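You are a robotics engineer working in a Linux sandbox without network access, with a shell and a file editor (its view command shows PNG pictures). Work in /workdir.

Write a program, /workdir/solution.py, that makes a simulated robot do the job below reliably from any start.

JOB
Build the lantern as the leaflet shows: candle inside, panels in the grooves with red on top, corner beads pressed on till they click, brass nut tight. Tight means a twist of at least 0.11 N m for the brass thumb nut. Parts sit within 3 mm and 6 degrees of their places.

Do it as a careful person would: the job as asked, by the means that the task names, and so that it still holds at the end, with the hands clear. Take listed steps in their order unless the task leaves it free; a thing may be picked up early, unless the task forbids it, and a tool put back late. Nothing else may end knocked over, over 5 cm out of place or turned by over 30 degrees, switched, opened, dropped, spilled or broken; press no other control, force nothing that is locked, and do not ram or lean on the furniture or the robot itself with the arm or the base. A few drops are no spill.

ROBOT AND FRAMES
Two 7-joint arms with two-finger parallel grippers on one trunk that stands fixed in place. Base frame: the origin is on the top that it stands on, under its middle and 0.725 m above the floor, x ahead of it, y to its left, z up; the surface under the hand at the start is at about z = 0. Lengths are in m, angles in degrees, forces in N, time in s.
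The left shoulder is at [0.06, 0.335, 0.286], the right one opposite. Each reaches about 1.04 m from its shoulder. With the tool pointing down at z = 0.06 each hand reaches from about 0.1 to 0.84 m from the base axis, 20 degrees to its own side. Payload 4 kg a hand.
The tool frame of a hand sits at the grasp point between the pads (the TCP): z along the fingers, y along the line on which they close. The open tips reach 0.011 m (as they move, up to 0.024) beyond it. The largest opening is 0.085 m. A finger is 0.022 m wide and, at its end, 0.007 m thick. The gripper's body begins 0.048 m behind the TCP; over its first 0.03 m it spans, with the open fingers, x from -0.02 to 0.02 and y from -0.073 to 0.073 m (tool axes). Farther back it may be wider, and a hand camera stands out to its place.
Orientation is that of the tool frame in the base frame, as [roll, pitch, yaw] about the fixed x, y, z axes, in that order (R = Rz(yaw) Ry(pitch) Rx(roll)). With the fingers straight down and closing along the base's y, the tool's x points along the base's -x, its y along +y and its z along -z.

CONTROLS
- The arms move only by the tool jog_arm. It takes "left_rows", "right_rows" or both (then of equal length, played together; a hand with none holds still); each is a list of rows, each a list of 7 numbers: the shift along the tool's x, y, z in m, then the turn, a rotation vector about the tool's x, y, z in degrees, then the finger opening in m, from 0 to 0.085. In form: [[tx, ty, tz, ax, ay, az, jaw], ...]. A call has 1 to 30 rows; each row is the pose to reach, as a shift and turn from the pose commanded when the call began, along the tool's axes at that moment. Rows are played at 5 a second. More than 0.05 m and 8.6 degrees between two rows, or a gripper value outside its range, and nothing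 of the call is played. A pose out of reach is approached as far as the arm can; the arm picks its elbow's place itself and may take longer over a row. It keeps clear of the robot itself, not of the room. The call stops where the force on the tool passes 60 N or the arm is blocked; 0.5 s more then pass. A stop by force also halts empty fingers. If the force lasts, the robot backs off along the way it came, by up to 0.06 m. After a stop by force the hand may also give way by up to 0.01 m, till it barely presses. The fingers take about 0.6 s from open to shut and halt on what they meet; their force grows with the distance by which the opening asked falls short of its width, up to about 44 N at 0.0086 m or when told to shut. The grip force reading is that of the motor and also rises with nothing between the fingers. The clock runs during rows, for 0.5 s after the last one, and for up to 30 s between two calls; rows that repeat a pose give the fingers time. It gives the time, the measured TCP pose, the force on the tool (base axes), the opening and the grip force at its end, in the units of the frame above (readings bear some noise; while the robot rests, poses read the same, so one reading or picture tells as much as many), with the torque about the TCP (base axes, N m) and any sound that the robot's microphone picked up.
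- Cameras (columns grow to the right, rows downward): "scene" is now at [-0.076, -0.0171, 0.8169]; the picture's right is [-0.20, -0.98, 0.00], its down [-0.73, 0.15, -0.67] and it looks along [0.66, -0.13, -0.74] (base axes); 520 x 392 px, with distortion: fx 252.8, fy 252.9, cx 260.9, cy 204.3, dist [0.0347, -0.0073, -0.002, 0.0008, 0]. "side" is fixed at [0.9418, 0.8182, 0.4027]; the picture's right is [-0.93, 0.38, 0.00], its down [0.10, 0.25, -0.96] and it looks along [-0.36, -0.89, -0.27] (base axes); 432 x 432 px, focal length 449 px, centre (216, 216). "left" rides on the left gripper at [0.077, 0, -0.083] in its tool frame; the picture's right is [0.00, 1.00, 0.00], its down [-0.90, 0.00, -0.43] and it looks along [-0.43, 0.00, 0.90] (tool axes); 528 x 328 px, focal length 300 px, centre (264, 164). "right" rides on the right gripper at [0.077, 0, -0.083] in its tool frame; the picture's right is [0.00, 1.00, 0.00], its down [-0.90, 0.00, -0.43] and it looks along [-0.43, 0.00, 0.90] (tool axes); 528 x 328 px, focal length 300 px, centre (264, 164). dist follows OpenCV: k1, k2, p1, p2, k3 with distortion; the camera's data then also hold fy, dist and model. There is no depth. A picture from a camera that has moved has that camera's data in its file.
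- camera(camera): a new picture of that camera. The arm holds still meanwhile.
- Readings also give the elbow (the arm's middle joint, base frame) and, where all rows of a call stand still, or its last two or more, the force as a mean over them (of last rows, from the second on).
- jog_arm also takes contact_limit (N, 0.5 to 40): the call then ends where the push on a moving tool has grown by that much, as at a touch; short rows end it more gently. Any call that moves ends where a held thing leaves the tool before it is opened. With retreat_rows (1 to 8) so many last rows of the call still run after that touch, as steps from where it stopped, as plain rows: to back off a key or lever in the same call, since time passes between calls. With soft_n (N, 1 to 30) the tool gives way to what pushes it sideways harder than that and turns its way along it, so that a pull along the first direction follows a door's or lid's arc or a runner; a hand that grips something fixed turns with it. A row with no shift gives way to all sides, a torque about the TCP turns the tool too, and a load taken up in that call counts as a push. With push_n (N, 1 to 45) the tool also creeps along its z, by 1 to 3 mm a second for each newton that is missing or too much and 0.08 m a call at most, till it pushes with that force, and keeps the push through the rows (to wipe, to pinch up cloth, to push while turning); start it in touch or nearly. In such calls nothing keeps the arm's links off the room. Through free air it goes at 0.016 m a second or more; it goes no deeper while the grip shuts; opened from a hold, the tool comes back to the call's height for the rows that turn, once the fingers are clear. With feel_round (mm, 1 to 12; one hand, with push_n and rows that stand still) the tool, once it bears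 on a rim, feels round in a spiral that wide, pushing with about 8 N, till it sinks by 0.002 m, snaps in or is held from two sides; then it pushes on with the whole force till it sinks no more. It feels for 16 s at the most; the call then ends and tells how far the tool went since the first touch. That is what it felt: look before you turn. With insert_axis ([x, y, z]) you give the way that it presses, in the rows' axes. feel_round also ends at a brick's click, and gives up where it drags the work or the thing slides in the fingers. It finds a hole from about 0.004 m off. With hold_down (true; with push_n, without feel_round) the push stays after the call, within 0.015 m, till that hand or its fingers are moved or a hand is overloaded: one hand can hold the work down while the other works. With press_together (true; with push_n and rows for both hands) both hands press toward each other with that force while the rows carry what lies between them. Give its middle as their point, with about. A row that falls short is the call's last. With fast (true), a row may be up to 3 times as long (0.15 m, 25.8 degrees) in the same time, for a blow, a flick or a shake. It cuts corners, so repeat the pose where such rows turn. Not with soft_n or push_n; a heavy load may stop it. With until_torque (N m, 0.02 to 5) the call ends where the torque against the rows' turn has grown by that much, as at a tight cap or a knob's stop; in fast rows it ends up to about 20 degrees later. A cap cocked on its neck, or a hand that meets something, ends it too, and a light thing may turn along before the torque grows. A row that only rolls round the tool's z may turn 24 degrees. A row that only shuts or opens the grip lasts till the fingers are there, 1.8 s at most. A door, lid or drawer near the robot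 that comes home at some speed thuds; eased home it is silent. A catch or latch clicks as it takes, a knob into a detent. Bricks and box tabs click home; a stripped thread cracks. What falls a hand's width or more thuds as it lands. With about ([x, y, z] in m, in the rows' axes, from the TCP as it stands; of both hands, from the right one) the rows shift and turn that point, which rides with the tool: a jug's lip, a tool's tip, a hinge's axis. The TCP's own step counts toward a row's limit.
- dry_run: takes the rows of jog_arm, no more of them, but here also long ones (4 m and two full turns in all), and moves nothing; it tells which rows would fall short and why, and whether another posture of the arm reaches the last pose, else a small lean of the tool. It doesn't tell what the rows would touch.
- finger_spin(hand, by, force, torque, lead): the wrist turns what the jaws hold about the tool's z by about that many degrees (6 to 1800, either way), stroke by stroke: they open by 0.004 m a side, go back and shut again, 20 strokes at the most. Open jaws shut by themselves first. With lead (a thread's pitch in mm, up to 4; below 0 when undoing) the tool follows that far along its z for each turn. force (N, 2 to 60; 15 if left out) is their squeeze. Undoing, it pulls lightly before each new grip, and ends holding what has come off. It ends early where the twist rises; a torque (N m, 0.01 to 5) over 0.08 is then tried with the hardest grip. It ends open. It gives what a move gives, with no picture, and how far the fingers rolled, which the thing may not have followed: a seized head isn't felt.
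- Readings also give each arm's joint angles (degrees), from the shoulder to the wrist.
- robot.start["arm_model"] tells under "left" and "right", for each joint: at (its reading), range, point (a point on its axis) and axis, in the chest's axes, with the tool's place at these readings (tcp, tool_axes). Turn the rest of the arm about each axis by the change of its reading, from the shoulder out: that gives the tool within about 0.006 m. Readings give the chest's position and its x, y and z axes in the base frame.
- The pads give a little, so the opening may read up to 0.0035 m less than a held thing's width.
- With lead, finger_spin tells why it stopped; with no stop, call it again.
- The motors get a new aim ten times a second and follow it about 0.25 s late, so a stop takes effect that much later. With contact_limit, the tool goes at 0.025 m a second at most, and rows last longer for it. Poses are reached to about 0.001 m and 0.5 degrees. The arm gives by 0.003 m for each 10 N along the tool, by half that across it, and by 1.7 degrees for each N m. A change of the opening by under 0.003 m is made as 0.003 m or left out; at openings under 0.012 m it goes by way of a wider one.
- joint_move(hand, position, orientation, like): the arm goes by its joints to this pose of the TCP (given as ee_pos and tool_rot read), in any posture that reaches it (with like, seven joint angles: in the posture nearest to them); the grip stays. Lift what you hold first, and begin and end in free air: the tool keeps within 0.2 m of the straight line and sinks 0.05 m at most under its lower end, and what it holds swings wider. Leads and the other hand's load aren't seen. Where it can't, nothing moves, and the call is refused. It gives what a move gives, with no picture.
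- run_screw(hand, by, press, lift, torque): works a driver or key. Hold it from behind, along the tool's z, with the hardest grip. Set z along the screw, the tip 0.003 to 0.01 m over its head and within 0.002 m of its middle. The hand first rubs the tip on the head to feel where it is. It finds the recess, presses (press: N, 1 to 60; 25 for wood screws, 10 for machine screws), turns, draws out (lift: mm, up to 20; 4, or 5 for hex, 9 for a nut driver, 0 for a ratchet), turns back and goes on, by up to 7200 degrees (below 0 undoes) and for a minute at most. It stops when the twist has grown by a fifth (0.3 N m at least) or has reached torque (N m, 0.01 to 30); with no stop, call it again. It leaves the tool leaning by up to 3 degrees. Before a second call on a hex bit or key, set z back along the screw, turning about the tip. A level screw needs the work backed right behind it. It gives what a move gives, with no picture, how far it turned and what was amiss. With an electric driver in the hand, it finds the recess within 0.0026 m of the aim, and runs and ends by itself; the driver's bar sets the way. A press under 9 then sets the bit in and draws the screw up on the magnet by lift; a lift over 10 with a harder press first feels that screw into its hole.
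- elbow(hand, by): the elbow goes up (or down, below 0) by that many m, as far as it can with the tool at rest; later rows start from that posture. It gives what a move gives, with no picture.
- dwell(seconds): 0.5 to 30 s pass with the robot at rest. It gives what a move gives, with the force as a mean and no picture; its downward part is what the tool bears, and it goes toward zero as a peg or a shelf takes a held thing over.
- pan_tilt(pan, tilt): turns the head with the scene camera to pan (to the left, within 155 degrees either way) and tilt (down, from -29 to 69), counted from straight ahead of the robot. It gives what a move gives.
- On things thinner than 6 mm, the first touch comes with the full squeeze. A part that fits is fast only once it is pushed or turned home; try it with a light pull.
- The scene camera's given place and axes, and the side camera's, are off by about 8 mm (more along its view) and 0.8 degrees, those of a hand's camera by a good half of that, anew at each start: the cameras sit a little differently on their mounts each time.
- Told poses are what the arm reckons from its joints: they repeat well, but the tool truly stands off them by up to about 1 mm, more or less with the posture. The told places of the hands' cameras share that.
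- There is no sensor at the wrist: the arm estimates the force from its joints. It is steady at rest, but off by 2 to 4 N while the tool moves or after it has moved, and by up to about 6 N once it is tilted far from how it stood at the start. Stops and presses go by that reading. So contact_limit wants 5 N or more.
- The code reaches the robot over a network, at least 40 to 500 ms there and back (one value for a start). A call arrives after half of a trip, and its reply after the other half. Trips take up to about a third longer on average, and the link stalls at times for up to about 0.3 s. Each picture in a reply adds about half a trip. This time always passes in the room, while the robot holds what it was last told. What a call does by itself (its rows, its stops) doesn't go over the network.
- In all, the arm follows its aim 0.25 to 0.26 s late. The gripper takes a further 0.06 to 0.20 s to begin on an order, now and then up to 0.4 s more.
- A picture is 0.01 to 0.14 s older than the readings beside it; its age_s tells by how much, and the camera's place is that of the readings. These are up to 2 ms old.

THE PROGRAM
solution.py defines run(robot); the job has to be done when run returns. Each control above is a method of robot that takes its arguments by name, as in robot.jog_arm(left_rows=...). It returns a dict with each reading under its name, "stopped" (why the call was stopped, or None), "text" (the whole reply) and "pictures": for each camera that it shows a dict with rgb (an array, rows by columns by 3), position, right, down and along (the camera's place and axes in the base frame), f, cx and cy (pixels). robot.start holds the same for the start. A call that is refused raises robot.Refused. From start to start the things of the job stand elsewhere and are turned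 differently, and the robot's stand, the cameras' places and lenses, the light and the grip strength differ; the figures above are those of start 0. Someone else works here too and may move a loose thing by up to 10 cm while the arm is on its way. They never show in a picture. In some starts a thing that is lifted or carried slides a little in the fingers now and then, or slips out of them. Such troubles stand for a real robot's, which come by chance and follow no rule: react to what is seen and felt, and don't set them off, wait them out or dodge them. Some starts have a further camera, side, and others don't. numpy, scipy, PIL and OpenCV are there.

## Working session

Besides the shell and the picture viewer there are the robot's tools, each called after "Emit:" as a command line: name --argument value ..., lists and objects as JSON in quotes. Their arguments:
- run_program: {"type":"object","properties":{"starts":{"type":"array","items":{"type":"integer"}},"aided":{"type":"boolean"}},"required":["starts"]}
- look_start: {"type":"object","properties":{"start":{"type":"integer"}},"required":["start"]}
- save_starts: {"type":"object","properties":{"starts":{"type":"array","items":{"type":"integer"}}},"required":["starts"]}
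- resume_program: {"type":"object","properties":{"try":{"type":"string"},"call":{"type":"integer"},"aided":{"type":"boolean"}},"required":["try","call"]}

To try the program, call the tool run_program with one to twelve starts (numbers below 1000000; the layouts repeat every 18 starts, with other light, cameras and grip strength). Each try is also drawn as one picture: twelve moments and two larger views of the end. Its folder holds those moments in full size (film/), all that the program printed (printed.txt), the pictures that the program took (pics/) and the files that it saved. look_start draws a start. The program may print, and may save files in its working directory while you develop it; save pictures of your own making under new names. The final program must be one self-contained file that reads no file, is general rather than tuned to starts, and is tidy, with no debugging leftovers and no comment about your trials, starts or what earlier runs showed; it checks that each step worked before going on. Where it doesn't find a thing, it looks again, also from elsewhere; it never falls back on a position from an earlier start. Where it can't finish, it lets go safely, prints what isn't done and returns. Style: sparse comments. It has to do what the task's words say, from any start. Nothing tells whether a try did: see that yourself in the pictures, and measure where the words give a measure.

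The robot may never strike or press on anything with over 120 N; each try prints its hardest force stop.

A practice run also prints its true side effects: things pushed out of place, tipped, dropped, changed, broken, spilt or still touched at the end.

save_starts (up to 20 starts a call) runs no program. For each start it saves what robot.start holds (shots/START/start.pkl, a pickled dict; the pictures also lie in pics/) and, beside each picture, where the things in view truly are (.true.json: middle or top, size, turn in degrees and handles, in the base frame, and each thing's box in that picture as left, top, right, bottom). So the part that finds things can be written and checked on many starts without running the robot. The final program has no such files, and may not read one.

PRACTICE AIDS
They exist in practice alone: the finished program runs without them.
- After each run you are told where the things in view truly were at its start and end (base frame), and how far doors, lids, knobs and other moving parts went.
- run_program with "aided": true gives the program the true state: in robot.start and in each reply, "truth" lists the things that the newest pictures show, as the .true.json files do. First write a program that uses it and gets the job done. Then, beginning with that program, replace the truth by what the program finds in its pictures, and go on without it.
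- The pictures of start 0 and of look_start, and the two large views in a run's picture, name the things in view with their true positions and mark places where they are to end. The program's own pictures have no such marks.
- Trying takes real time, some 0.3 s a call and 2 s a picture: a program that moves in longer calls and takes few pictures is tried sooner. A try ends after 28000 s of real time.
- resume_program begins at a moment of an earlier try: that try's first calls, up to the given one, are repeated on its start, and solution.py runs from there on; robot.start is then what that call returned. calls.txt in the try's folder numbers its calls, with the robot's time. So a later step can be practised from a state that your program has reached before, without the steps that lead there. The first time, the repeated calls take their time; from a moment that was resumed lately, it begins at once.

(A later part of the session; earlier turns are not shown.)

```bash
cd /workdir; ls; ls src dev runs; wc -l src/*; cat dev/build.sh dev/main.py dev/rmain.py | cut -c1-220 | head -120
```

```text
__pycache__
dev
pics
runs
shots
solution.py
src
start0
v
dev:
base0.py
build.sh
c1.py
c2.py
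cal1.py
camvar.py
camvar2.py
colours.pkl
dbg.py
f1.py
lst.py
m1.py
m2.py
m3.py
m4.py
main.py
mont.py
mount0.pkl
mounts.pkl
p1.py
resume.py
rmain.py
tools.py
truth.py
x1.py

runs:
002_start1
003_start0
004_start0
005_start0
006_start0
007_start0
008_start18
008_start19
008_start20
008_start21
008_start22
008_start23
008_start24
008_start25
008_start26
009_start27
009_start28
009_start29
009_start30
009_start31
009_start32
009_start33
009_start34
009_start35
010_start36
011_start36

src:
10_geom.py
20_shape.py
25_models.py
30_view.py
35_find.py
40_hand.py
50_plan.py
60_job.py
   84 src/10_geom.py
   70 src/20_shape.py
   87 src/25_models.py
  162 src/30_view.py
  163 src/35_find.py
  114 src/40_hand.py
  122 src/50_plan.py
  409 src/60_job.py
 1211 total
#!/bin/bash
# build.sh main.py [nodebug]
cd /workdir; cat src/[1-8]*.py $1 > solution.py; [ -z "$2" ] && cat dev/dbg.py >> solution.py; python3 -m py_compile solution.py


def run(robot):
    job = Job(robot)
    try:
        job.build()
    except (Trouble, Stuck) as trouble:
        print("not done:", trouble)

ST={'hands': {'right': ([[-0.009368449425070719, -0.9016923780132405, -0.43227663317394, 0.0732656979522093], [0.9999545883731533, -0.009203236353816634, -0.00247419322066412, -0.0014654730954719404], [-0.001747382856527
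def run(robot):
    job=Job(robot); K={k.name:k for k in [*KIT,BASE]}; job.base=np.array(ST['base'])
    for h in job.hands:
        h.mount,h.offset,h.mat=map(np.array,ST['hands'][h.side]); h.offsets=[0]*8; h.jaw=min(h.opening,.085)
        if h.side==ST['active']: job.active=h
    for n,T,g in ST['things']:
        T=np.array(T); getattr(job,g).append(Thing(K.get(n) or RACKS[POST if T[0,3]>job.base[0,3] else PANEL],T))
    job.todo=steps(job.base)[len(job.placed):]
    job.todo=job.todo[:1]+job.todo[4:]
    try: job.work()
    except (Trouble,Stuck) as t: print('not done:',t)
```

```bash
cd /workdir; cat src/10_geom.py src/20_shape.py src/25_models.py
```

```text
"""Builds the festive lantern in the leaflet's order, guided by the two hand cameras."""
import collections
import functools
import itertools

import cv2
import numpy as np
from scipy.spatial import ConvexHull
from scipy.spatial.transform import Rotation

MM = 0.001
X, Y, Z = np.eye(3)


# ---------------------------------------------------------------- poses

def unit(v):
    return v / np.maximum(np.linalg.norm(v, axis=-1, keepdims=True), 1e-12)


def pose(p=(0, 0, 0), R=np.eye(3)):
    T = np.eye(4)
    T[:3, :3], T[:3, 3] = R, p
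    return T


def shift(x=0.0, y=0.0, z=0.0):
    return pose((x, y, z))


def turn(axis, degrees):
    return pose(R=cv2.Rodrigues(np.radians(degrees) * np.asarray(axis, float))[0])


def nudge(x):
    return pose(x[:3], cv2.Rodrigues(np.array(x[3:6], float))[0])


def inv(T):
    return pose(-T[:3, :3].T @ T[:3, 3], T[:3, :3].T)


def apply(T, points):
    return np.asarray(points) @ T[:3, :3].T + T[:3, 3]


def rotvec(T):
    return Rotation.from_matrix(T[:3, :3]).as_rotvec(degrees=True)


def wrap(angle, period=360.0):
    return (angle + period / 2) % period - period / 2


def yaw_of(T):
    return np.degrees(np.arctan2(T[1, 0] - T[0, 1], T[0, 0] + T[1, 1]))


def tilt_of(T):
    return np.degrees(np.arctan2(np.hypot(T[0, 2], T[1, 2]), T[2, 2]))


def flat(p, yaw=0.0):
    return pose(p) @ turn(Z, yaw)


def tipped(axis):
    """The shortest turn from upright to this axis."""
    side = np.cross(Z, axis)
    return turn(unit(side) if side.any() else X, np.degrees(np.arccos(np.clip(axis[2], -1, 1))))


def gap(a, b):
    return np.linalg.norm(a[:3, 3] - b[:3, 3])


FLIP = turn(Y, 180)


def down(p, yaw=0.0, lean=0.0):
    """Tool pointing down; at yaw 0 the fingers close along y and the camera is on the robot's side."""
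    return flat(p, yaw) @ FLIP @ turn(Y, lean)


# ---------------------------------------------------------------- shapes

def box(x, y, z):
    spans = [s if np.ndim(s) else (-s / 2, s / 2) for s in (x, y, z)]
    return np.array([(a, b, c) for a in spans[0] for b in spans[1] for c in spans[2]]) * MM


def lathe(profile, sides=24):
    a = np.arange(sides) * 2 * np.pi / sides
    return np.vstack([np.c_[r * np.cos(a), r * np.sin(a), np.full(sides, z)] for r, z in profile]) * MM


def square(side, z, x=0.0, y=0.0):
    return np.array([(x + a * side / 2, y + b * side / 2, z) for a, b in ((1, 1), (-1, 1), (-1, -1), (1, -1))]) * MM


class Shape:
    """Convex solids plus outlines drawn on faces (anticlockwise); `blind` solids only hide things."""

    def __init__(self, solids, loops=(), blind=(), crease=50, tone=None):
        self.tone, self.solids = tone, [*solids, *blind]
        self.points = np.vstack(self.solids)
        self.centre = (self.points.min(0) + self.points.max(0)) / 2
        self.size = np.linalg.norm(self.points - self.centre, axis=1).max() + MM
        self.planes = [np.unique(ConvexHull(s).equations.round(7), axis=0) for s in self.solids]
        edges = []
        for solid in solids:
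            hull = ConvexHull(solid)
            for i, others in enumerate(hull.neighbors):
                for k, j in enumerate(others):
                    n1, n2 = hull.equations[[i, j], :3]
                    if j > i and n1 @ n2 < 0.9999:
                        a, b = solid[np.delete(hull.simplices[i], k)]
                        edges.append([*a, *b, *n1, *n2, n1 @ n2 < np.cos(np.radians(crease))])
        for loop in loops:
            n = unit(np.cross(loop[1] - loop[0], loop[2] - loop[1]))
            edges += [[*a, *b, *n, *n, True] for a, b in zip(loop, np.roll(loop, -1, 0))]
        edges = np.array(edges, float).reshape(-1, 13)
        self.a, self.b, self.n1, self.n2 = (edges[:, k:k + 3] for k in (0, 3, 6, 9))
        self.sharp = edges[:, 12] > 0

    def cloud(self):
        """Points that fill the shape, some 6 mm apart."""
        parts = [self.points]
        for solid, planes in zip(self.solids, self.planes):
            axes = (np.linspace(a, b, int((b - a) / (7 * MM)) + 2) for a, b in zip(solid.min(0), solid.max(0)))
            grid = np.stack(np.meshgrid(*axes), -1).reshape(-1, 3)
            parts.append(grid[(grid @ planes[:, :3].T + planes[:, 3]).max(1) < 1e-6])
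        points = np.vstack(parts)
        return points[np.unique((points / (3 * MM)).round(), axis=0, return_index=True)[1]]

    def distance(self, points):
        """A lower bound on the distance to the nearest of the points."""
        return min((planes[:, :3] @ points.T + planes[:, 3:]).max(0).min(initial=1.0) for planes in self.planes)

    def hides(self, eye, points, slack=0.25 * MM):
        hidden = np.zeros(len(points), bool)
        if not (np.linalg.norm(np.cross(self.centre - eye, unit(points - eye)), axis=1) < self.size).any():
            return hidden
        for planes in self.planes:
            start = planes[:, :3] @ eye + planes[:, 3] + slack
            rate = (points - eye) @ planes[:, :3].T
            t = -start / np.where(np.abs(rate) < 1e-12, 1e-12, rate)
            enter = np.where(rate < 0, t, 0).max(1)
            leave = np.where(rate >= 0, t, 1).min(1)
            hidden |= np.maximum(enter, 0) < np.minimum(leave, 1)
        return hidden


CORNERS = [(52, 52), (52, -52), (-52, -52), (-52, 52)]
MAT_TOP, MAT_HALF = 9 * MM, np.array([146, 406]) * MM

# Mean and spread of log green, red/green and blue/green, relative to the mat's colour.
COLOURS = {"mat": ((-0.12, 0.01, 0.01), (0.2, 0.03, 0.04)), "table": ((-0.1, 0.15, -0.21), (0.16, 0.03, 0.05)),
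           "pale": ((-0.35, 0.08, -0.07), (0.25, 0.06, 0.08)), "wood": ((-0.85, 0.3, -0.2), (0.33, 0.08, 0.11)),
           "red": ((-1.3, 1.1, 0.1), (0.5, 0.3, 0.17)), "blue": ((-1.4, -0.1, 0.7), (0.45, 0.3, 0.2)),
           "slate": ((-0.85, -0.11, 0.19), (0.25, 0.05, 0.06)), "brass": ((-0.6, 0.25, -0.8), (0.45, 0.1, 0.27)),
           "wax": ((0.17, -0.03, 0.08), (0.15, 0.035, 0.04))}


class Kind:
    """A part of the kit, with its origin in the middle of the face it stands on; sizes are given in mm.

    grip: its width between the fingers, the height at which they hold it and how far their tips go past that;
    middle: the height of its bulk; sides: how many ways round it fits, 0 if it is round;
    tilts: the ways it may lie; stroke: how far it slides into its place."""

    def __init__(self, name, shape, colours=(), grip=(0, 0, 0), middle=0, sides=0, tilts=(0,), stroke=0):
        self.name, self.shape, self.colours, self.sides, self.tilts = name, shape, colours, sides, tilts
        self.width, self.hold, self.depth = np.array(grip) * MM
        self.middle, self.stroke = middle * MM, stroke * MM
        self.radius = np.hypot(*shape.points[:, :2].T).max()


def post_shape():
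    ribs = [np.vstack([box((2 * a, 9 * a), (2 * b, 9 * b), (0, 106)),
                       box((3.5 * a, 9 * a), (3.5 * b, 9 * b), (106, 110))]) for a in (1, -1) for b in (1, -1)]
    return Shape([*ribs, lathe([(3, 110), (3, 129), (1.7, 132)], 12), box(7.7, 7.7, (-12, 0))],
                 blind=[box(17, 17, (0, 106)), box(10, 10, (0, 110))])


BASE = Kind("base", Shape(
    [box(136, 136, (-16, 0))],
    [*(square(8.3, 0, *c) for c in CORNERS), lathe([(19.4, 8.4)], 32), lathe([(23.7, 8.4)], 32)],
    [lathe([(23.5, 0), (23.5, 8.2)])]), ["wood"], sides=4)
CANDLE = Kind("candle", Shape(
    [lathe([(18.75, 0), (18.75, 41.5)], 32), lathe([(3, 41.5), (4.5, 48.5), (0.8, 61)], 12)]),
    ["wax"], (37.5, 26, 11), middle=21, tilts=(0, 18, 90), stroke=8.4)
POST = Kind("post", post_shape(), ["wood", "brass"], (18, 90, 13), middle=55, sides=4, stroke=12)
PANEL = Kind("panel", Shape([box(93, 3, (0, 108))]), ["red", "blue"], (3, 92, 16), middle=54, sides=2, stroke=110)
FRAME = Kind("top frame", Shape(
    [box(136, 136, (0, 10)), box(22, 22, (10, 30)), lathe([(3, 30), (3, 59.5), (2, 61)], 12)],
    [*(square(8.5, 10, *c) for c in CORNERS), *(square(26, 10, a * 22 / 52, b * 22 / 52) for a, b in CORNERS)]),
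    ["wood"], (22, 21, 8), middle=10, sides=4, stroke=22)
BEAD = Kind("bead", Shape(
    [lathe([(8, 0), (9.9, 4), (9.9, 15), (4.8, 20)])], [lathe([(3.8, 0)], 12)[::-1]], crease=180, tone=(1, -1, -0.6)),
    ["red"], (20, 10, 7), middle=10, tilts=(0, 25, 90, 134, 180), stroke=12)
ROOF = Kind("roof", Shape(
    [np.vstack([square(84.6, 0), square(84.6, 3.5), square(30, 23)]), box(30, 30, (23, 40))], [square(7.6, 40)]),
    ["slate"], (30, 32, 6.5), middle=15, sides=4, stroke=15)
NUT = Kind("nut", Shape(
    [lathe([(13.1, 0), (13.1, 15.5)]), lathe([(12, 15.5), (12, 18), (2, 29)])], [lathe([(3.8, 0)], 12)[::-1]],
    crease=180), ["brass"], (26.4, 9, 6), middle=11, tilts=(0, 23, 90, 131), stroke=11)
RACKS = {POST: Kind("rack", Shape([box(40, 66, (0, 14))])), PANEL: Kind("rack", Shape([box(60, 60, (0, 21))]))}

UPPER_ARM, FOREARM, WRIST = 0.4208, 0.3143, 0.3095
MOUNT = pose((0.077, 0, -0.083)) @ turn(Z, 90) @ turn(X, -25.47)


def tip(opening):
    """How far the fingertips reach beyond the TCP."""
    return np.sqrt(0.0571 ** 2 - (opening / 2 - 0.0054) ** 2) - 0.0330


def finger_solids(opening):
    y, z = opening / MM / 2, tip(opening) / MM
    side = [box(22.5, (y, y + 7), (z - 38, z)),
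            np.vstack([box(16, (y, y + 13), (z - 8, z - 6)), box(18, (y, y + 15), (z - 42, z - 40))]),
            box(28, (y, y + 26), (z - 54, z - 39)),
            np.vstack([box(38, (y, y + 14), (z - 62, z - 46)), box(38, (4, 22), (-70, -50))]),
            np.vstack([box(16, (y + 14, y + 28), (z - 52, z - 42)), box(16, (45, 66 + y / 5), (-75, -60))])]
    return side + [s * (1, -1, 1) for s in side]


@functools.lru_cache(None)
def fingers(opening_mm):
    return Shape([], blind=finger_solids(opening_mm * MM))


@functools.lru_cache(None)
def gripper(opening_mm):
    """The whole hand, with its camera and the wrist."""
    return Shape([], blind=[*finger_solids(opening_mm * MM), box(42, 80, (-100, -38)),
                            lathe([(39, -98), (48, -150), (48, -350)], 12),
                            box((-55, 0), 60, (-124, -80)), box((0, 102), 30, (-125, -74)),
                            box((0, 85), 96, (-187, -140))])
```

```bash
cd /workdir; cat src/60_job.py
```

```text
# ---------------------------------------------------------------- the job

KIT = {FRAME: 1, ROOF: 1, PANEL: 4, POST: 4, CANDLE: 1, BEAD: 4, NUT: 1}
RETRIES = [(0, 0), (0, 0), (1.3, 0), (-1.3, 0), (0, 1.3), (0, -1.3)]


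def steps(base):
    """The leaflet's steps: each part and its place."""
    at = lambda x, y, z, yaw=0: base @ flat(np.array([x, y, z]) * MM, yaw)
    return [(CANDLE, at(0, 0, 0)), *((POST, at(*c, 0)) for c in CORNERS),
            *((PANEL, at(*side)) for side in ((0, -52, 0), (52, 0, 0, 90), (-52, 0, 0, 90), (0, 52, 0))),
            (FRAME, at(0, 0, 110)), *((BEAD, at(*c, 120)) for c in CORNERS), (ROOF, at(0, 0, 120)),
            (NUT, at(0, 0, 160))]


def height_of(thing):
    z = apply(thing.T, thing.kind.shape.points)[:, 2]
    return z.min(), z.max()


def misfit(thing, goal):
    """How far a part is off its place where it is held, as a shift and an angle."""
    kind, off = thing.kind, inv(goal) @ thing.T
    yaw = abs(wrap(yaw_of(off), 360 / kind.sides)) if kind.sides else 0
    return apply(off, Z * kind.hold) - Z * kind.hold, max(tilt_of(off), yaw)


def in_place(thing, goal):
    off, angle = misfit(thing, goal)
    return np.linalg.norm(off) < 2.4 * MM and angle < 5


def on_its_way(thing, goal):
    """Whether a part is partly in its place already."""
    off, angle = misfit(thing, goal)
    return not thing.kind.sides and thing.kind is not CANDLE and np.hypot(*off[:2]) < 2.5 * MM \
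        and off[2] < thing.kind.stroke and angle < 15


class Job:
    def __init__(self, robot):
        self.robot = robot
        self.hands = [Hand(robot, "left"), Hand(robot, "right")]
        self.active, self.base = None, None
        self.fixed, self.loose, self.placed = [], [], []
        self.todo = ["the whole lantern"]

    def others(self, *without):
        return [thing for thing in self.fixed + self.placed + self.loose if thing not in without]

    def room(self, *without):
        return Room(self.base, self.others(*without))

    # ------------------------------------------------------------ moving about

    def overhead(self, hand, target):
        """Goes to a high pose by a high path."""
        up = hand.within_reach(shift(z=max(0.33 - hand.aim[2, 3], 0)) @ hand.aim, hand.aim[:3, 3], 0.7)
        hand.go(up, hand.within_reach(target, target[:3, 3], 0.7), jaw=0.085)

    def park(self, hand):
        self.overhead(hand, down((0.5, 0.5 * hand.sign, 0.33), 180))

    def use(self, hand):
        if self.active not in (None, hand):
            self.park(self.active)
        self.active = hand

    def travel(self, hand, target, jaw=None):
        """Up, across at the least height that clears everything, and down."""
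        self.use(hand)
        room = self.room(hand.load)
        parts = [(gripper(round(max(hand.opening, jaw or 0) / MM)), np.eye(4))]
        parts += [(hand.load.kind.shape, hand.held)] if hand.load else []
        foot = max((apply(T, shape.points) for shape, T in parts), key=lambda points: points[:, 2].max())
        foot = Z * foot[:, 2].max()
        bottom = lambda T: min(apply(T @ P, shape.points)[:, 2].min() for shape, P in parts)
        reachable = lambda T: hand.within_reach(T, apply(T, foot))
        far = np.hypot(*(target - hand.aim)[:2, 3]) > 0.06
        for height in np.arange(0.085 if far else 0.025, 0.26, 0.012):
            ends = [shift(z=max(height - bottom(T), 0)) @ T for T in (hand.aim, target)]
            if all(room.clearance(shape, reachable(T) @ P) > 0.012
                   for T in [ends[0], *hand.path(*ends, 0.02)] for shape, P in parts):
                break
        legs = [(a, b) for a, b in zip([hand.aim, *ends], [*ends, target]) if not np.allclose(a, b)]
        hand.go(*(reachable(T) for leg in legs for T in hand.path(*leg, 0.04)), jaw=jaw)

    # ------------------------------------------------------------ looking

    def survey(self, hand, x, lean, ys):
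        self.use(hand)
        views = []
        for y in ys:
            self.overhead(hand, down((x, y, 0.31), 180, lean))
            views.append(hand.look())
        return views

    def sweep_table(self, hand, row):
        x, lean = ((0.56, 20), (0.46, 14), (0.6, 30))[row % 3]
        ys = (0.46, 0.26, 0.06) if hand.sign > 0 else (-0.42, -0.2, 0.02)
        return self.survey(hand, x, lean, np.array(ys) + 0.07 * hand.sign * (row % 2))

    def viewpoint(self, hand, room, target, yaw, lean=0.0, distance=0.16):
        """The nearest free pose from which the hand's camera sees the target, or None."""
        T = down((0, 0, 0), yaw, lean)
        eye, ray = apply(T, MOUNT[:3, 3]), (T @ MOUNT)[:3, :3] @ unit(np.array([0, -0.05, 1]))
        for d in np.arange(distance, 0.37, 0.02):
            P = hand.within_reach(pose(target - eye - ray * d) @ T, target, 0.69)
            if np.isfinite(room.cost(hand, P, 0.085, 0.085, 0, 0.016)) and P[2, 3] > 0.085:
                return P
        return None

    def calibrate(self, hand, views):
        """Finds the base, then fits it and the camera's mount to views from all round."""
        hand.mat = mat_colour(views)
        guess = self.base
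        for row in range(1, 4):
            if guess is None:
                found = [thing for view in views for thing in find([view], BASE, ((0.3, 0.8), (-0.4, 0.4)), [], [MAT_TOP])
                         if thing.score > 0.6 and thing.fit.count > 80]
                if found:
                    T = max(found, key=lambda thing: thing.score).T
                    guess = flat(T[:3, 3], wrap(yaw_of(T), 90))
                else:
                    views = self.sweep_table(hand, row)
        if guess is None:
            raise Trouble("the base was not found")
        room, views = Room(guess, [Thing(BASE, guess)]), []
        ahead = np.degrees(np.arctan2(*(guess[:3, 3] - hand.shoulder)[1::-1])) + 180
        for yaw, lean, distance in ((0, 0, 0.25), (60, 18, 0.27), (120, -10, 0.22), (60, -12, 0.3),
                                    (-60, 18, 0.23), (-120, 0, 0.27), (-60, -15, 0.23)):
            T = self.viewpoint(hand, room, guess[:3, 3], ahead + yaw * hand.sign, lean, distance)
            if T is not None:
                hand.go(hand.within_reach(shift(z=max(0.16 - T[2, 3], 0)) @ T, T[:3, 3], 0.7))
                views.append(hand.look())

        def scene(x):
            hand.mount = MOUNT @ nudge(x[:6])
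            return [(view, BASE.shape, pose(x[6:9]) @ guess @ turn(Z, np.degrees(x[9])), ()) for view in views]

        fit = Fit(scene, [0.005] * 3 + [0.015] * 3 + [0.008, 0.008, 0.004, 0.04], (16, 12, 8, 5, 3, 2, 2))
        if fit.quality < 0.55:
            raise Trouble(f"the {hand.side} camera could not be checked against the base")
        hand.base = scene(fit.x)[0][2]
        note('cal', hand.side, fit.quality, len(views), hand.base[:3, 3] * 1e3, yaw_of(hand.base), fit.x[:6] * 1e3, hand.offset * 1e3, fit.error * 1e3)
        return hand.base

    def take_stock(self, views):
        """Adds the parts that are not yet known; tells whether all are."""
        for margin in (0.015, 0.13):
            area = [(c - half - margin, c + half + margin) for c, half in zip(self.base[:2, 3], MAT_HALF)]
            for kind, count in KIT.items():
                count -= sum(thing.kind is kind for thing in self.others())
                levels = [MAT_TOP + 2 * MM * (kind is POST)] if kind in RACKS else [0, MAT_TOP]
                self.loose += find(views, kind, area, self.others(), levels, count, 0.55)
        return len(self.loose + self.placed) == sum(KIT.values())

    def search_table(self, views=(), first_row=0):
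        views = list(views)
        for row in range(first_row, 4):
            if views and self.take_stock(views):
                return
            views = views[-6:] + [view for hand in sorted(self.hands, key=lambda hand: hand is not self.active)
                                  for view in self.sweep_table(hand, row)]
        self.take_stock(views)

    def prepare(self):
        left, right = self.hands
        self.park(left)
        views = []
        for hand in (right, left):
            views += self.sweep_table(hand, 0)
            self.base = self.calibrate(hand, views[-3:])
        self.base = flat((left.base + right.base)[:3, 3] / 2, (yaw_of(left.base) + yaw_of(right.base)) / 2)
        self.fixed = [Thing(BASE, self.base)]
        self.search_table(views, 1)
        self.fixed += [Thing(RACKS[thing.kind], flat((*thing.T[:2, 3], MAT_TOP), yaw_of(self.base)))
                       for thing in self.loose if thing.kind in RACKS]

    def look_round(self, hand, thing, yaw, distance=0.16):
        """Two views of a thing from different sides."""
        room, others = self.room(), bodies(self.others(thing))
        target = apply(thing.T, Z * (thing.kind.middle + thing.kind.hold) / 2)
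        options = {}
        for offset in (45, -45, 20, -20, 75, -75, 105, -105, 135, -135, 180):
            T = self.viewpoint(hand, room, target, yaw + offset, distance=distance)
            if T is None or len(options) == 2 or any(abs(wrap(offset - taken)) < 55 for taken in options):
                continue
            eye, top = apply(T, MOUNT[:3, 3]), np.array([[*target[:2], height_of(thing)[1]]])
            if not any(shape.hides(apply(inv(P), eye), apply(inv(P), top))[0] for shape, P in others):
                options[offset] = T
        views = []
        for T in sorted(options.values(), key=lambda T: abs(hand.heading(T) - hand.heading(hand.aim))):
            self.travel(hand, T, 0.085)
            views.append(hand.look())
        return views

    def measure(self, thing, views, anew):
        """The thing as these views show it, near where it is thought to be."""
        kind, others = thing.kind, bodies(self.others(thing))
        fits = [refine(views, kind, thing.T, others, (6, 4, 3, 2, 2))]
        if anew or fits[0].score < 0.55:
            level = height_of(thing)[0]
            levels = [0, MAT_TOP] + [level] * int(level > MAT_TOP + MM)
            fits.append(match(views, kind, thing.middle, 0.012, levels, others))
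        best = max(fits, key=lambda fit: fit.score)
        if not kind.sides and tilt_of(best.T) < 14:
            upright = refine(views, kind, pose(best.middle - Z * kind.middle), others, spread=(0.004, 1e-4))
            if upright.score > best.score - 0.03:
                best = upright
        note("seen", kind.name, round(best.score, 2), best.middle * 1e3, tilt_of(best.T), [round(h.mean(), 2) for h in best.fit.hits if len(h)])
        return best

    def find_again(self, hand, thing):
        """Looks round the place where a thing was lost, then all over the table."""
        kind, spot = thing.kind, thing.middle
        self.loose.remove(thing)
        x, y = np.clip(spot[0] - 0.02, 0.42, 0.62), spot[1]
        views = self.survey(hand, x, 20, (y - 0.06, y + 0.06))
        area = [(c - 0.15, c + 0.15) for c in spot[:2]]
        levels = [0, MAT_TOP, self.base[2, 3], *([self.base[2, 3] + 0.12] * any(t.kind is FRAME for t in self.placed))]
        self.loose += find(views, kind, area, self.others(), levels, 1, 0.55)
        if len(self.loose + self.placed) < sum(KIT.values()):
            self.search_table()

    def measure_load(self, hand):
        """Sees how the thing now sits in the fingers."""
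        kind, view = hand.load.kind, hand.look()
        pivot, sag = shift(z=tip(kind.width) - 0.012), inv(hand.at)[:3, :3] @ -Z
        others = bodies(self.others(hand.load))

        def held(x, slid):
            return pose(sag * (slid + x[0])) @ pivot @ nudge(x[1:]) @ inv(pivot) @ hand.held

        spread = [3 * MM, 0.7 * MM, 0.15 * MM, 0.2 * MM, 0.002, 0.03 if kind.sides else 0.01, 0.002]
        fits = {slid: Fit(lambda x: [(view, kind.shape, view.tool @ held(x, slid), others)], spread, (6, 4, 3, 2))
                for slid in np.array([0, 3, 6, 9, 12, -3]) * MM}
        slid = max(fits, key=lambda slid: fits[slid].quality - 4 * abs(slid))
        note("load", kind.name, slid, fits[slid].x * 1e3, [round(f.quality, 2) for f in fits.values()], fits[slid].count)
        if fits[slid].quality > 0.4:
            hand.held = held(fits[slid].x, slid)

    # ------------------------------------------------------------ handling

    def clear_of(self, thing, T, opening):
        """The tool pose raised till the fingertips are over the thing."""
        lowest = apply(T, gripper(round(opening / MM)).solids[0])[:, 2].min()
        return shift(z=height_of(thing)[1] + 0.012 - lowest) @ T

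    def grip(self, thing, move, views):
        """Closes the fingers on the thing after a last look; tells whether it was still there."""
        kind, hand = thing.kind, move.hand
        above = self.clear_of(thing, move.start @ move.grasp, move.opening)
        self.travel(hand, hand.within_reach(above, thing.middle), move.opening)
        seen = self.measure(thing, views + [hand.look()], anew=False)
        last = seen.fit.hits[-1]
        if last.sum() < 0.3 * len(last) - 2 or np.linalg.norm(seen.middle - thing.middle) > 2.5 * MM:
            return False
        if kind.sides:
            start = seen.T @ inv(thing.T) @ move.start
        else:
            start = pose(seen.middle - thing.middle) @ move.start
        grasp, thing.T = start @ move.grasp, seen.T
        if hand.move(shift(z=3 * MM) @ grasp, step=0.004, contact_limit=7):
            raise Trouble(f"the fingers met something at the {kind.name}")
        hand.go(grasp)
        hand.settle(grasp, Z * tip(kind.width))
        off = inv(hand.at) @ grasp
        hand.move(jaw=0)
        if abs(hand.opening - kind.width) > 2 * MM:
            raise Trouble(f"the {kind.name} is not gripped right")
        hand.load, hand.held = thing, shift(off[0, 3], 0, off[2, 3]) @ turn(Y, rotvec(off)[1]) @ inv(move.grasp)
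        return True

    def lower(self, hand, target, step=MM, over=1.5 * MM):
        """Feels its way down to the target; returns how far above it the hand ends."""
        hand.move(shift(z=-over) @ target, step=step, contact_limit=6.5)
        return hand.at[2, 3] - target[2, 3]

    def enter_grooves(self, hand, goal):
        """One bottom corner goes into its groove first and guides the other into the opposite one."""
        tool = lambda x, z, roll: goal @ shift(0.0465 + x * MM, 0, 0.11 + z * MM) @ turn(Y, roll) @ shift(-0.0465) @ inv(hand.held)
        hand.go(tool(-1.7, 3, 4))
        hand.settle(tool(-1.7, 3, 4), hand.held[:3, 3])
        if hand.move(tool(-1.7, -3.3, 4), tool(1.1, -3.3, 4), tool(1.1, -3.5, 2.7), tool(1.1, -4, 1.5), tool(1.1, -5, 0.7),
                     tool(1.1, -6, 0), tool(0, -10, 0), step=MM, contact_limit=6.5):
            return False
        return not hand.move(tool(0, -104, 0), step=0.004, contact_limit=8)

    def insert(self, hand, goal):
        """Slides the load into its place; returns how far above it the load ends."""
        kind = hand.load.kind
        self.travel(hand, shift(z=kind.stroke + 0.011) @ goal @ inv(hand.held))
        for dx, dy in RETRIES:
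            self.measure_load(hand)
            place = shift(dx * MM, dy * MM) @ goal
            target = place @ inv(hand.held)
            if kind is PANEL:
                left = self.lower(hand, target) if self.enter_grooves(hand, place) else 1.0
            else:
                above = shift(z=kind.stroke + 3 * MM) @ target
                hand.go(above)
                hand.settle(above, hand.held[:3, 3])
                left = self.lower(hand, target)
            note("left", kind.name, left * 1e3)
            if left < {BEAD: 7 * MM, NUT: kind.stroke - 1.2 * MM}.get(kind, 2.5 * MM):
                return left
            hand.go(shift(z=kind.stroke + 0.011) @ target, step=0.01)
        raise Trouble(f"the {kind.name} does not go into its place")

    def press(self, hand, goal):
        """Presses a bead on by steps till it clicks, making up for the arm's sideways give."""
        target, clicked = goal @ inv(hand.held), False
        for _ in range(12):
            drift = (apply(hand.at, hand.held[:3, 3]) - goal[:3, 3]) * (1, 1, 0)
            hand.move(pose(-drift - 1.3 * MM * Z) @ hand.aim, step=MM)
            clicked = any(word in hand.reply["text"] for word in ("snap", "click"))
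            if clicked or hand.force[2] > 34:
                break
        hand.move(shift(z=hand.at[2, 3] - target[2, 3]) @ target, step=0.003)
        return clicked

    def tighten(self, hand, goal):
        hand.load = None
        for _ in range(4):
            hand.read(self.robot.finger_spin(hand=hand.side, by=720, force=15, torque=0.16, lead=1.0))
            hand.aim = hand.at.copy()
            hand.look()
        return True

    def release(self, hand, thing, opening):
        hand.load, thing.T = None, hand.at @ hand.held
        hand.move(jaw=opening, rest=1)
        T = self.clear_of(thing, hand.aim, opening)
        hand.go(hand.within_reach(T, apply(T, Z * tip(opening))), step=0.015)

    def carry(self, thing, move):
        """Takes the gripped thing to the move's end and lets go."""
        kind, hand = thing.kind, move.hand
        note("move", kind.name, hand.side, move.final, round(move.cost, 1))
        if move.final and on_its_way(thing, move.goal):
            self.lower(hand, move.goal @ inv(hand.held))
        else:
            hand.go(shift(z=0.028) @ hand.aim, step=0.01)
            if move.final:
                self.insert(hand, move.goal)
            else:
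                self.travel(hand, shift(z=0.015) @ move.goal @ inv(hand.held))
                self.measure_load(hand)
                self.lower(hand, move.goal @ inv(hand.held), over=0.5 * MM)
        if move.final and kind in (BEAD, NUT):
            thing.fast = (self.press if kind is BEAD else self.tighten)(hand, move.goal)
        self.release(hand, thing, move.opening)
        if move.final:
            thing.T = move.goal

    def put(self, kind, goal, thing=None):
        """Looks, moves the part on, and looks again, until it is seen in its place."""
        for _ in range(14):
            if thing not in self.loose:
                thing = min((t for t in self.loose if t.kind is kind), key=lambda t: gap(t.T, goal), default=None)
            if thing is None:
                raise Trouble(f"no {kind.name} was found")
            try:
                hand, yaw, there = self.active, yaw_of(self.active.aim @ FLIP), in_place(thing, goal)
                if not there:
                    move = route(self.room(thing), self.hands, thing, goal)
                    hand, yaw = move.hand, yaw_of(move.start @ move.grasp @ FLIP)
                views = self.look_round(hand, thing, yaw)
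                seen = self.measure(thing, views, anew=not there)
                if seen.score < 0.45:
                    self.find_again(hand, thing)
                    continue
                thing.T = seen.T
                if in_place(thing, goal) and (thing.fast or kind not in (BEAD, NUT)):
                    note("placed", kind.name, (seen.T - goal)[:3, 3] * 1e3, misfit(thing, goal)[0] * 1e3, misfit(thing, goal)[1])
                    self.loose.remove(thing)
                    self.placed.append(thing)
                    return
                if thing.fast:
                    raise Stuck(f"the {kind.name} is fast but not in its place")
                room = self.room(thing)
                move = route(room, [hand], thing, goal, strict=False) or route(room, self.hands, thing, goal)
                if move.hand is hand and self.grip(thing, move, views):
                    self.carry(thing, move)
            except Trouble as trouble:
                print(f"{trouble}; trying again")
                self.recover()
        raise Stuck(f"the {kind.name} could not be put in its place")

    def recover(self):
        hand = self.active
        if hand.load:
            raise Stuck("stuck")
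        hand.move(jaw=min(hand.opening + 0.014, 0.085), rest=1)
        hand.move(shift(z=0.05) @ hand.aim, step=0.015)

    def build(self):
        self.prepare()
        self.todo = steps(self.base)
        self.work()

    def work(self):
        while self.todo:
            self.put(*self.todo[0])
            self.todo.pop(0)
        self.park(self.active)
```

```bash
cd /workdir; cat src/30_view.py src/35_find.py
```

```text
# ---------------------------------------------------------------- pictures and model fitting

def sample(image, uv):
    """The image's values at a table of pixel positions."""
    if not uv.size:
        return np.zeros((*uv.shape[:-1], *image.shape[2:]))
    return cv2.remap(image, uv.astype(np.float32), None, cv2.INTER_LINEAR, borderMode=cv2.BORDER_REPLICATE)


class View:
    def __init__(self, picture, hand):
        self.rgb = np.ascontiguousarray(picture["rgb"])
        self.img = cv2.GaussianBlur(self.rgb.astype(np.float32), (0, 0), 0.6)
        self.f, self.centre = picture["f"], np.array([picture["cx"], picture["cy"]]) - 0.5
        self.size = np.array(self.rgb.shape[1::-1])
        self.hand, self.opening = hand, hand.opening
        told = pose(picture["position"], np.c_[picture["right"], picture["down"], picture["along"]])
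        u, _, vt = np.linalg.svd(told[:3, :3])
        told[:3, :3] = u @ vt
        self.told = told @ inv(MOUNT)

    @property
    def tool(self):
        return pose(self.hand.offset) @ self.told

    @property
    def cam(self):
        return self.tool @ self.hand.mount

    def pixels(self, local):
        return local[..., :2] / np.maximum(local[..., 2:], 1e-4) * self.f + self.centre

    def project(self, points):
        return self.pixels(apply(inv(self.cam), points))

    def scale(self, point):
        return self.f / np.linalg.norm(point - self.cam[:3, 3])

    def rays(self, uv):
        uv = np.asarray(uv, float)
        return np.concatenate([(uv - self.centre) / self.f, np.ones_like(uv[..., :1])], -1) @ self.cam[:3, :3].T

    def at_height(self, uv, z):
        rays, eye = self.rays(uv), self.cam[:3, 3]
        return eye + rays * (z - eye[2]) / np.minimum(rays[..., 2:], -1e-3)

    def inside(self, uv, margin=0):
        return np.all((uv >= margin) & (uv <= self.size - 1 - margin), -1)

    def colours(self, uv):
        return sample(self.img, uv)

    def cover(self, things):
        """The pixels that these (shape, pose) pairs cover."""
        mask = np.zeros(self.rgb.shape[:2], np.uint8)
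        for shape, T in things:
            for solid in shape.solids:
                uv = np.clip(self.project(apply(T, solid)), -2000, 2000)
                cv2.fillConvexPoly(mask, cv2.convexHull(np.round(uv * 8).astype(np.int32)), 1, shift=3)
        return mask

    def behind(self, points, things):
        hidden = np.zeros(len(points), bool)
        for shape, T in things:
            back = inv(T)
            hidden |= shape.hides(apply(back, self.cam[:3, 3]), apply(back, points), -0.5 * MM)
        return hidden

    def shows(self, points, others=()):
        """Which points are in the picture and behind neither the fingers nor other things."""
        things = [(fingers(round(self.opening / MM)), self.tool), *others]
        return self.inside(self.project(points), 3) & ~self.behind(points, things)


def outline(view, shape, T, spacing=4.0):
    """Points on the edges that a shape shows (in its own frame), their outward normals in the picture,
    and whether each is on the silhouette."""
    local = inv(view.cam) @ T
    eye = inv(local)[:3, 3]
    sight = unit(eye - shape.a)
    f1, f2 = (sight * shape.n1).sum(1), (sight * shape.n2).sum(1)
    rim = (f1 > 0) != (f2 > 0)
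    use = np.flatnonzero(rim | (shape.sharp & (np.minimum(f1, f2) > 0.12)))
    ua, ub = (view.pixels(apply(local, e[use])) for e in (shape.a, shape.b))
    length = np.minimum(np.linalg.norm(ub - ua, axis=1), 600)
    count = np.where(length > 1.0, np.maximum(length // spacing - 1, 1), 0).astype(int)
    row = np.repeat(np.arange(len(use)), count)
    part = (np.arange(len(row)) - np.repeat(np.cumsum(count) - count, count) + 1) / (count[row] + 1)
    edge = use[row]
    points = shape.a[edge] + part[:, None] * (shape.b[edge] - shape.a[edge])
    normals = unit((ub - ua)[row]) @ np.array([[0, 1], [-1, 0]])
    out = view.pixels(apply(local, points + MM * unit(shape.n1 + shape.n2)[edge])) - view.pixels(apply(local, points))
    normals *= np.where((out * normals).sum(1) < 0, -1, 1)[:, None]
    seen = ~shape.hides(eye, points)
    return points[seen], normals[seen], rim[edge][seen]


def edge_profiles(view, shape, uv, normals, rim, steps):
    """Edge strength along each normal. A shape's tone is the colour direction in which it stands out."""
    along = normals @ np.array([[0, 1], [-1, 0]])
    span = np.r_[steps[0] - 1, steps[0] - 0.5, steps, steps[-1] + 0.5, steps[-1] + 1]
    line = uv[:, None] + span[None, :, None] * normals[:, None]
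    colour = sum(view.colours(line + k * along[:, None]) for k in (-1.0, 0, 1.0)) / 3
    change = colour[:, :-4] - colour[:, 4:]
    strength = np.linalg.norm(change, axis=2)
    if shape.tone is not None:
        strength[rim] = np.maximum(change[rim] @ unit(np.array(shape.tone, float)), 0)
    return strength


def find_edges(view, shape, uv, normals, rim, reach):
    steps = np.arange(-reach - 0.5, reach + 0.6, 0.5)
    g = edge_profiles(view, shape, uv, normals, rim, steps)
    left, mid, right = g[:, :-2], g[:, 1:-1], g[:, 2:]
    score = np.where((mid >= left) & (mid > right), np.sqrt(mid), 0) * np.exp(-0.7 * (steps[1:-1] / reach) ** 2)
    best, rows = score.argmax(1), np.arange(len(g))
    a, b, c = left[rows, best], mid[rows, best], right[rows, best]
    offset = steps[1:-1][best] + 0.25 * np.clip((a - c) / np.minimum(a - 2 * b + c, -1e-6), -1, 1)
    return offset, np.where(score[rows, best] > 0, np.clip((b - 5) / 15, 0, 1), 0)


class Fit:
    """Fits parameters so that modelled edges meet those in the pictures.

    `scene(x)` lists (view, shape, pose, things that may hide it); `spread` is the prior of x."""

    def __init__(self, scene, spread, reaches=(8, 5, 3, 2, 2), x=None):
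        spread = np.array(spread, float)
        self.x = np.zeros(len(spread)) if x is None else np.array(x, float)
        for reach in reaches:
            marks = [self.measure(*term, reach) for term in scene(self.x)]
            trust = np.concatenate([m[3] for m in marks])

            def misses(x):
                return np.concatenate([((view.project(apply(T, m[0])) - m[2]) * m[1]).sum(1)
                                       for (view, _, T, _), m in zip(scene(x), marks)])

            miss = misses(self.x)
            J = np.array([misses(self.x + 1e-3 * d) - miss for d in np.diag(spread)]).T * 1e3
            step, left = np.zeros(len(spread)), miss
            for scale in (reach, reach / 2, reach / 3, reach / 4):
                weight = 0.5 * trust / (1 + (left / scale) ** 2) ** 2
                H = J.T @ (J * weight[:, None]) + np.eye(len(spread))
                step = -np.linalg.solve(H, J.T @ (weight * miss) + self.x / spread)
                left = miss + J @ step
            self.x = self.x + step * spread
        hit = trust * np.exp(-0.5 * (left / 0.9) ** 2)
        self.hits = np.split(hit, np.cumsum([len(m[3]) for m in marks])[:-1])
        self.count, self.quality = len(hit), hit.sum() / max(len(hit), 8)
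        self.error = np.sqrt(np.diag(np.linalg.inv(H))) * spread
        self.left = left

    @staticmethod
    def measure(view, shape, T, others, reach):
        points, normals, rim = outline(view, shape, T)
        seen = view.shows(apply(T, points), others)
        points, normals, rim = points[seen], normals[seen], rim[seen]
        uv = view.project(apply(T, points))
        offset, trust = find_edges(view, shape, uv, normals, rim, reach)
        return points, normals, uv + offset[:, None] * normals, trust




# ---------------------------------------------------------------- finding things

DIRECTIONS = np.arange(12) * np.pi / 6


class Thing:
    def __init__(self, kind, T, score=1.0):
        self.kind, self.T, self.score, self.fast = kind, T, score, False

    @property
    def middle(self):
        return apply(self.T, Z * self.kind.middle)


def bodies(things):
    return [(thing.kind.shape, thing.T) for thing in things]


def mat_colour(views):
    pixels = np.vstack([view.img[::3, ::3].reshape(-1, 3) for view in views])
    low, high = np.percentile(pixels[:, 2], (80, 93))
    return np.median(pixels[(pixels[:, 2] >= low) & (pixels[:, 2] <= high)], 0)


@functools.lru_cache(12)
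def colour_classes(view):
    r, g, b = np.moveaxis(np.log((view.img + 6) / (view.hand.mat + 6)), 2, 0).astype(np.float32)
    odds = {name: (1 + sum(((c - m) / s) ** 2 for c, m, s in zip((g, r - g, b - g), mean, spread)) / 12) ** -7.5
            / np.float32(np.prod(spread) ** 0.7) for name, (mean, spread) in COLOURS.items()}
    total = sum(odds.values()) + 0.02
    return {name: (p / total).astype(np.float32) for name, p in odds.items()}


def likeness(view, colours):
    return sum(colour_classes(view)[name] for name in colours)


@functools.lru_cache(12)
def clear_pixels(view):
    mask = 1 - cv2.dilate(view.cover([(fingers(round(view.opening / MM)), view.tool)]), np.ones((3, 3), np.uint8))
    mask[[0, -1]] = mask[:, [0, -1]] = 0
    return mask.astype(np.float32)


@functools.lru_cache(8)
def edge_maps(view, kind, slack):
    """For each direction, where an edge is near: first any edge, then one with the kind's colour behind it."""
    gx, gy = (cv2.Sobel(view.img, cv2.CV_32F, dx, 1 - dx, scale=0.25) for dx in (1, 0))
    xx, xy, yy = (gx * gx).sum(2), (gx * gy).sum(2), (gy * gy).sum(2)
    like, disc = likeness(view, kind.colours), cv2.getStructuringElement(cv2.MORPH_ELLIPSE, (2 * slack + 1,) * 2)
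    plain, own = [], []
    for c, s in zip(np.cos(DIRECTIONS).tolist(), np.sin(DIRECTIONS).tolist()):
        across = np.maximum(c * c * xx + 2 * c * s * xy + s * s * yy, 0)
        edge = np.clip((np.sqrt(across) - np.sqrt(np.maximum(xx + yy - across, 0)) - 3) / 15, 0, 1) * clear_pixels(view)
        plain.append(edge)
        own.append(edge * (0.2 + 0.8 * cv2.warpAffine(like, np.array([[1, 0, 2 * c], [0, 1, 2 * s]]), view.size)))
    maps = [cv2.blur(cv2.dilate(m, disc), disc.shape) * clear_pixels(view) for m in plain + own]
    return np.stack(maps).reshape(-1)


def sweep(views, kind, T, shifts, slack, others):
    """How well the kind's outline at T, shifted over the table, meets edges in the pictures."""
    total, count = np.zeros(len(shifts)), np.zeros(len(shifts))
    for view in views:
        points, normals, rim = outline(view, kind.shape, T, max(4, slack * view.scale(T[:3, 3]) * 2))
        points = apply(T, points)
        seen = ~view.behind(points, others)
        uv = view.project(points[seen] + shifts[:, None])
        u, v = np.moveaxis(np.clip(uv + 0.5, 0, view.size - 1).astype(int), 2, 0)
        layer = np.round(np.arctan2(normals[:, 1], normals[:, 0]) / DIRECTIONS[1]).astype(int) % 12 + 12 * rim
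        maps = edge_maps(view, kind, max(1, round(slack * view.scale(T[:3, 3] * (1, 1, 0)) * 0.7)))
        total += maps[(layer[seen] * view.size[1] + v) * view.size[0] + u].sum(1)
        count += clear_pixels(view)[v, u].sum(1)
    return total / (count + 8)


def refine(views, kind, T, others=(), reaches=(4, 3, 2, 2), spread=(0.004, 0.08)):
    """Fits a thing's pose; its score tells how well edges and colour agree."""
    centre = pose(apply(T, Z * kind.middle))
    moved = lambda x: centre @ nudge(x) @ inv(centre) @ T
    fit = Fit(lambda x: [(view, kind.shape, moved(x), others) for view in views], np.repeat(spread, 3), reaches)
    T, like, area = moved(fit.x), 0.0, 30.0
    for view in views:
        eye = view.cam[:3, 3]
        nearer = [(s, P) for s, P in others if np.linalg.norm(P[:3, 3] - eye) < np.linalg.norm(T[:3, 3] - eye)]
        mask = view.cover([(kind.shape, T)]) * (1 - view.cover(nearer)) * clear_pixels(view)
        like, area = like + (mask * likeness(view, kind.colours)).sum(), area + mask.sum()
    thing = Thing(kind, T, fit.quality * fit.count / (fit.count + 6) * min(1.0, like / area / 0.5))
    thing.fit = fit
    return thing


def stances(kind, levels):
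    """The poses in which a thing may rest, with its middle over the origin."""
    for tilt in kind.tilts:
        if kind.sides:
            yaws = np.arange(0, 360 / kind.sides, 6 if kind.radius > 0.03 else 15)
        else:
            yaws = np.arange(0, 360, 360 if tilt % 180 == 0 else 45 if tilt < 45 else 20)
        for yaw in yaws:
            T = turn(Z, yaw) @ turn(Y, tilt) @ shift(z=-kind.middle)
            lowest = apply(T, kind.shape.points)[:, 2].min()
            yield from (shift(z=level - lowest) @ T for level in levels)


def match(views, kind, spot, radius, levels, others=(), keep=4):
    """The best fit of a thing of this kind within the radius of a spot."""
    slack = max(1.5 * MM, 0.06 * kind.radius)
    steps = np.arange(-(radius // slack), radius // slack + 1) * slack
    shifts = np.array([(x, y, 0) for x in steps for y in steps if np.hypot(x, y) <= radius])
    views = [view for view in views if view.inside(view.project([*spot[:2], levels[0]]), -radius * view.scale(spot))]
    found = []
    for T in stances(kind, levels):
        T = shift(*spot[:2]) @ T
        scores = sweep(views, kind, T, shifts, slack, others)
        found.append((scores.max(), pose(shifts[scores.argmax()]) @ T))
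    found.sort(key=lambda item: -item[0])
    best = [T for _, T in found[:keep]] + [next(T for _, T in found if tilt_of(T) < 1)]
    reaches = (8, 5, 3, 2, 2) if slack > 2 * MM else (4, 3, 2, 2)
    return max((refine(views, kind, T, others, reaches) for T in best),
               key=lambda thing: thing.score + 0.04 * (tilt_of(thing.T) < 8))


def spots(views, kind, area, known, count):
    """Places where the kind's colour gathers and is not due to known things."""
    cell = 3 * MM
    grid = np.stack(np.meshgrid(*(np.arange(*span, cell) for span in area)), -1)
    layers = []
    for z in {POST: (0.05, 0.09, 0.12), PANEL: (0.08, 0.11)}.get(kind, [MAT_TOP + kind.middle]):
        like = seen = 0
        for view in views:
            uv = view.project(np.dstack([grid, np.full(grid.shape[:2], z)]))
            free = clear_pixels(view) * (1 - cv2.dilate(view.cover(bodies(known)), np.ones((5, 5), np.uint8)))
            like, seen = like + sample(likeness(view, kind.colours) * free, uv), seen + sample(free, uv)
        layers.append(like / (seen + 0.3))
    layer, size = np.min(layers, 0), min(kind.radius, 0.03 if kind is PANEL else 1) / cell
    score = cv2.GaussianBlur(layer, (0, 0), size / 2.5) - 0.7 * cv2.GaussianBlur(layer, (0, 0), size * 1.2)
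    found = []
    while len(found) < count and score.max() > 0.04:
        spot = grid.reshape(-1, 2)[score.argmax()]
        score[np.linalg.norm(grid - spot, axis=2) < 1.3 * size * cell + 0.004] = 0
        found.append(np.r_[spot, MAT_TOP])
    return found


def find(views, kind, area, known, levels, count=1, least=0.5):
    """Up to `count` things of this kind, the surest first."""
    found = []
    while len(found) < count:
        tried = []
        for spot in spots(views, kind, area, known + found, 7):
            radius = 0.032 if kind in (POST, PANEL) else max(0.012, 0.4 * kind.radius)
            thing = match(views, kind, spot, radius, levels, bodies(known + found))
            if all(np.linalg.norm(thing.middle - other.middle) > 0.015 for other in known + found):
                tried.append(thing)
                if thing.score > least + 0.1:
                    break
        if not tried or max(thing.score for thing in tried) < least:
            break
        found.append(max(tried, key=lambda thing: thing.score))
    return found
```

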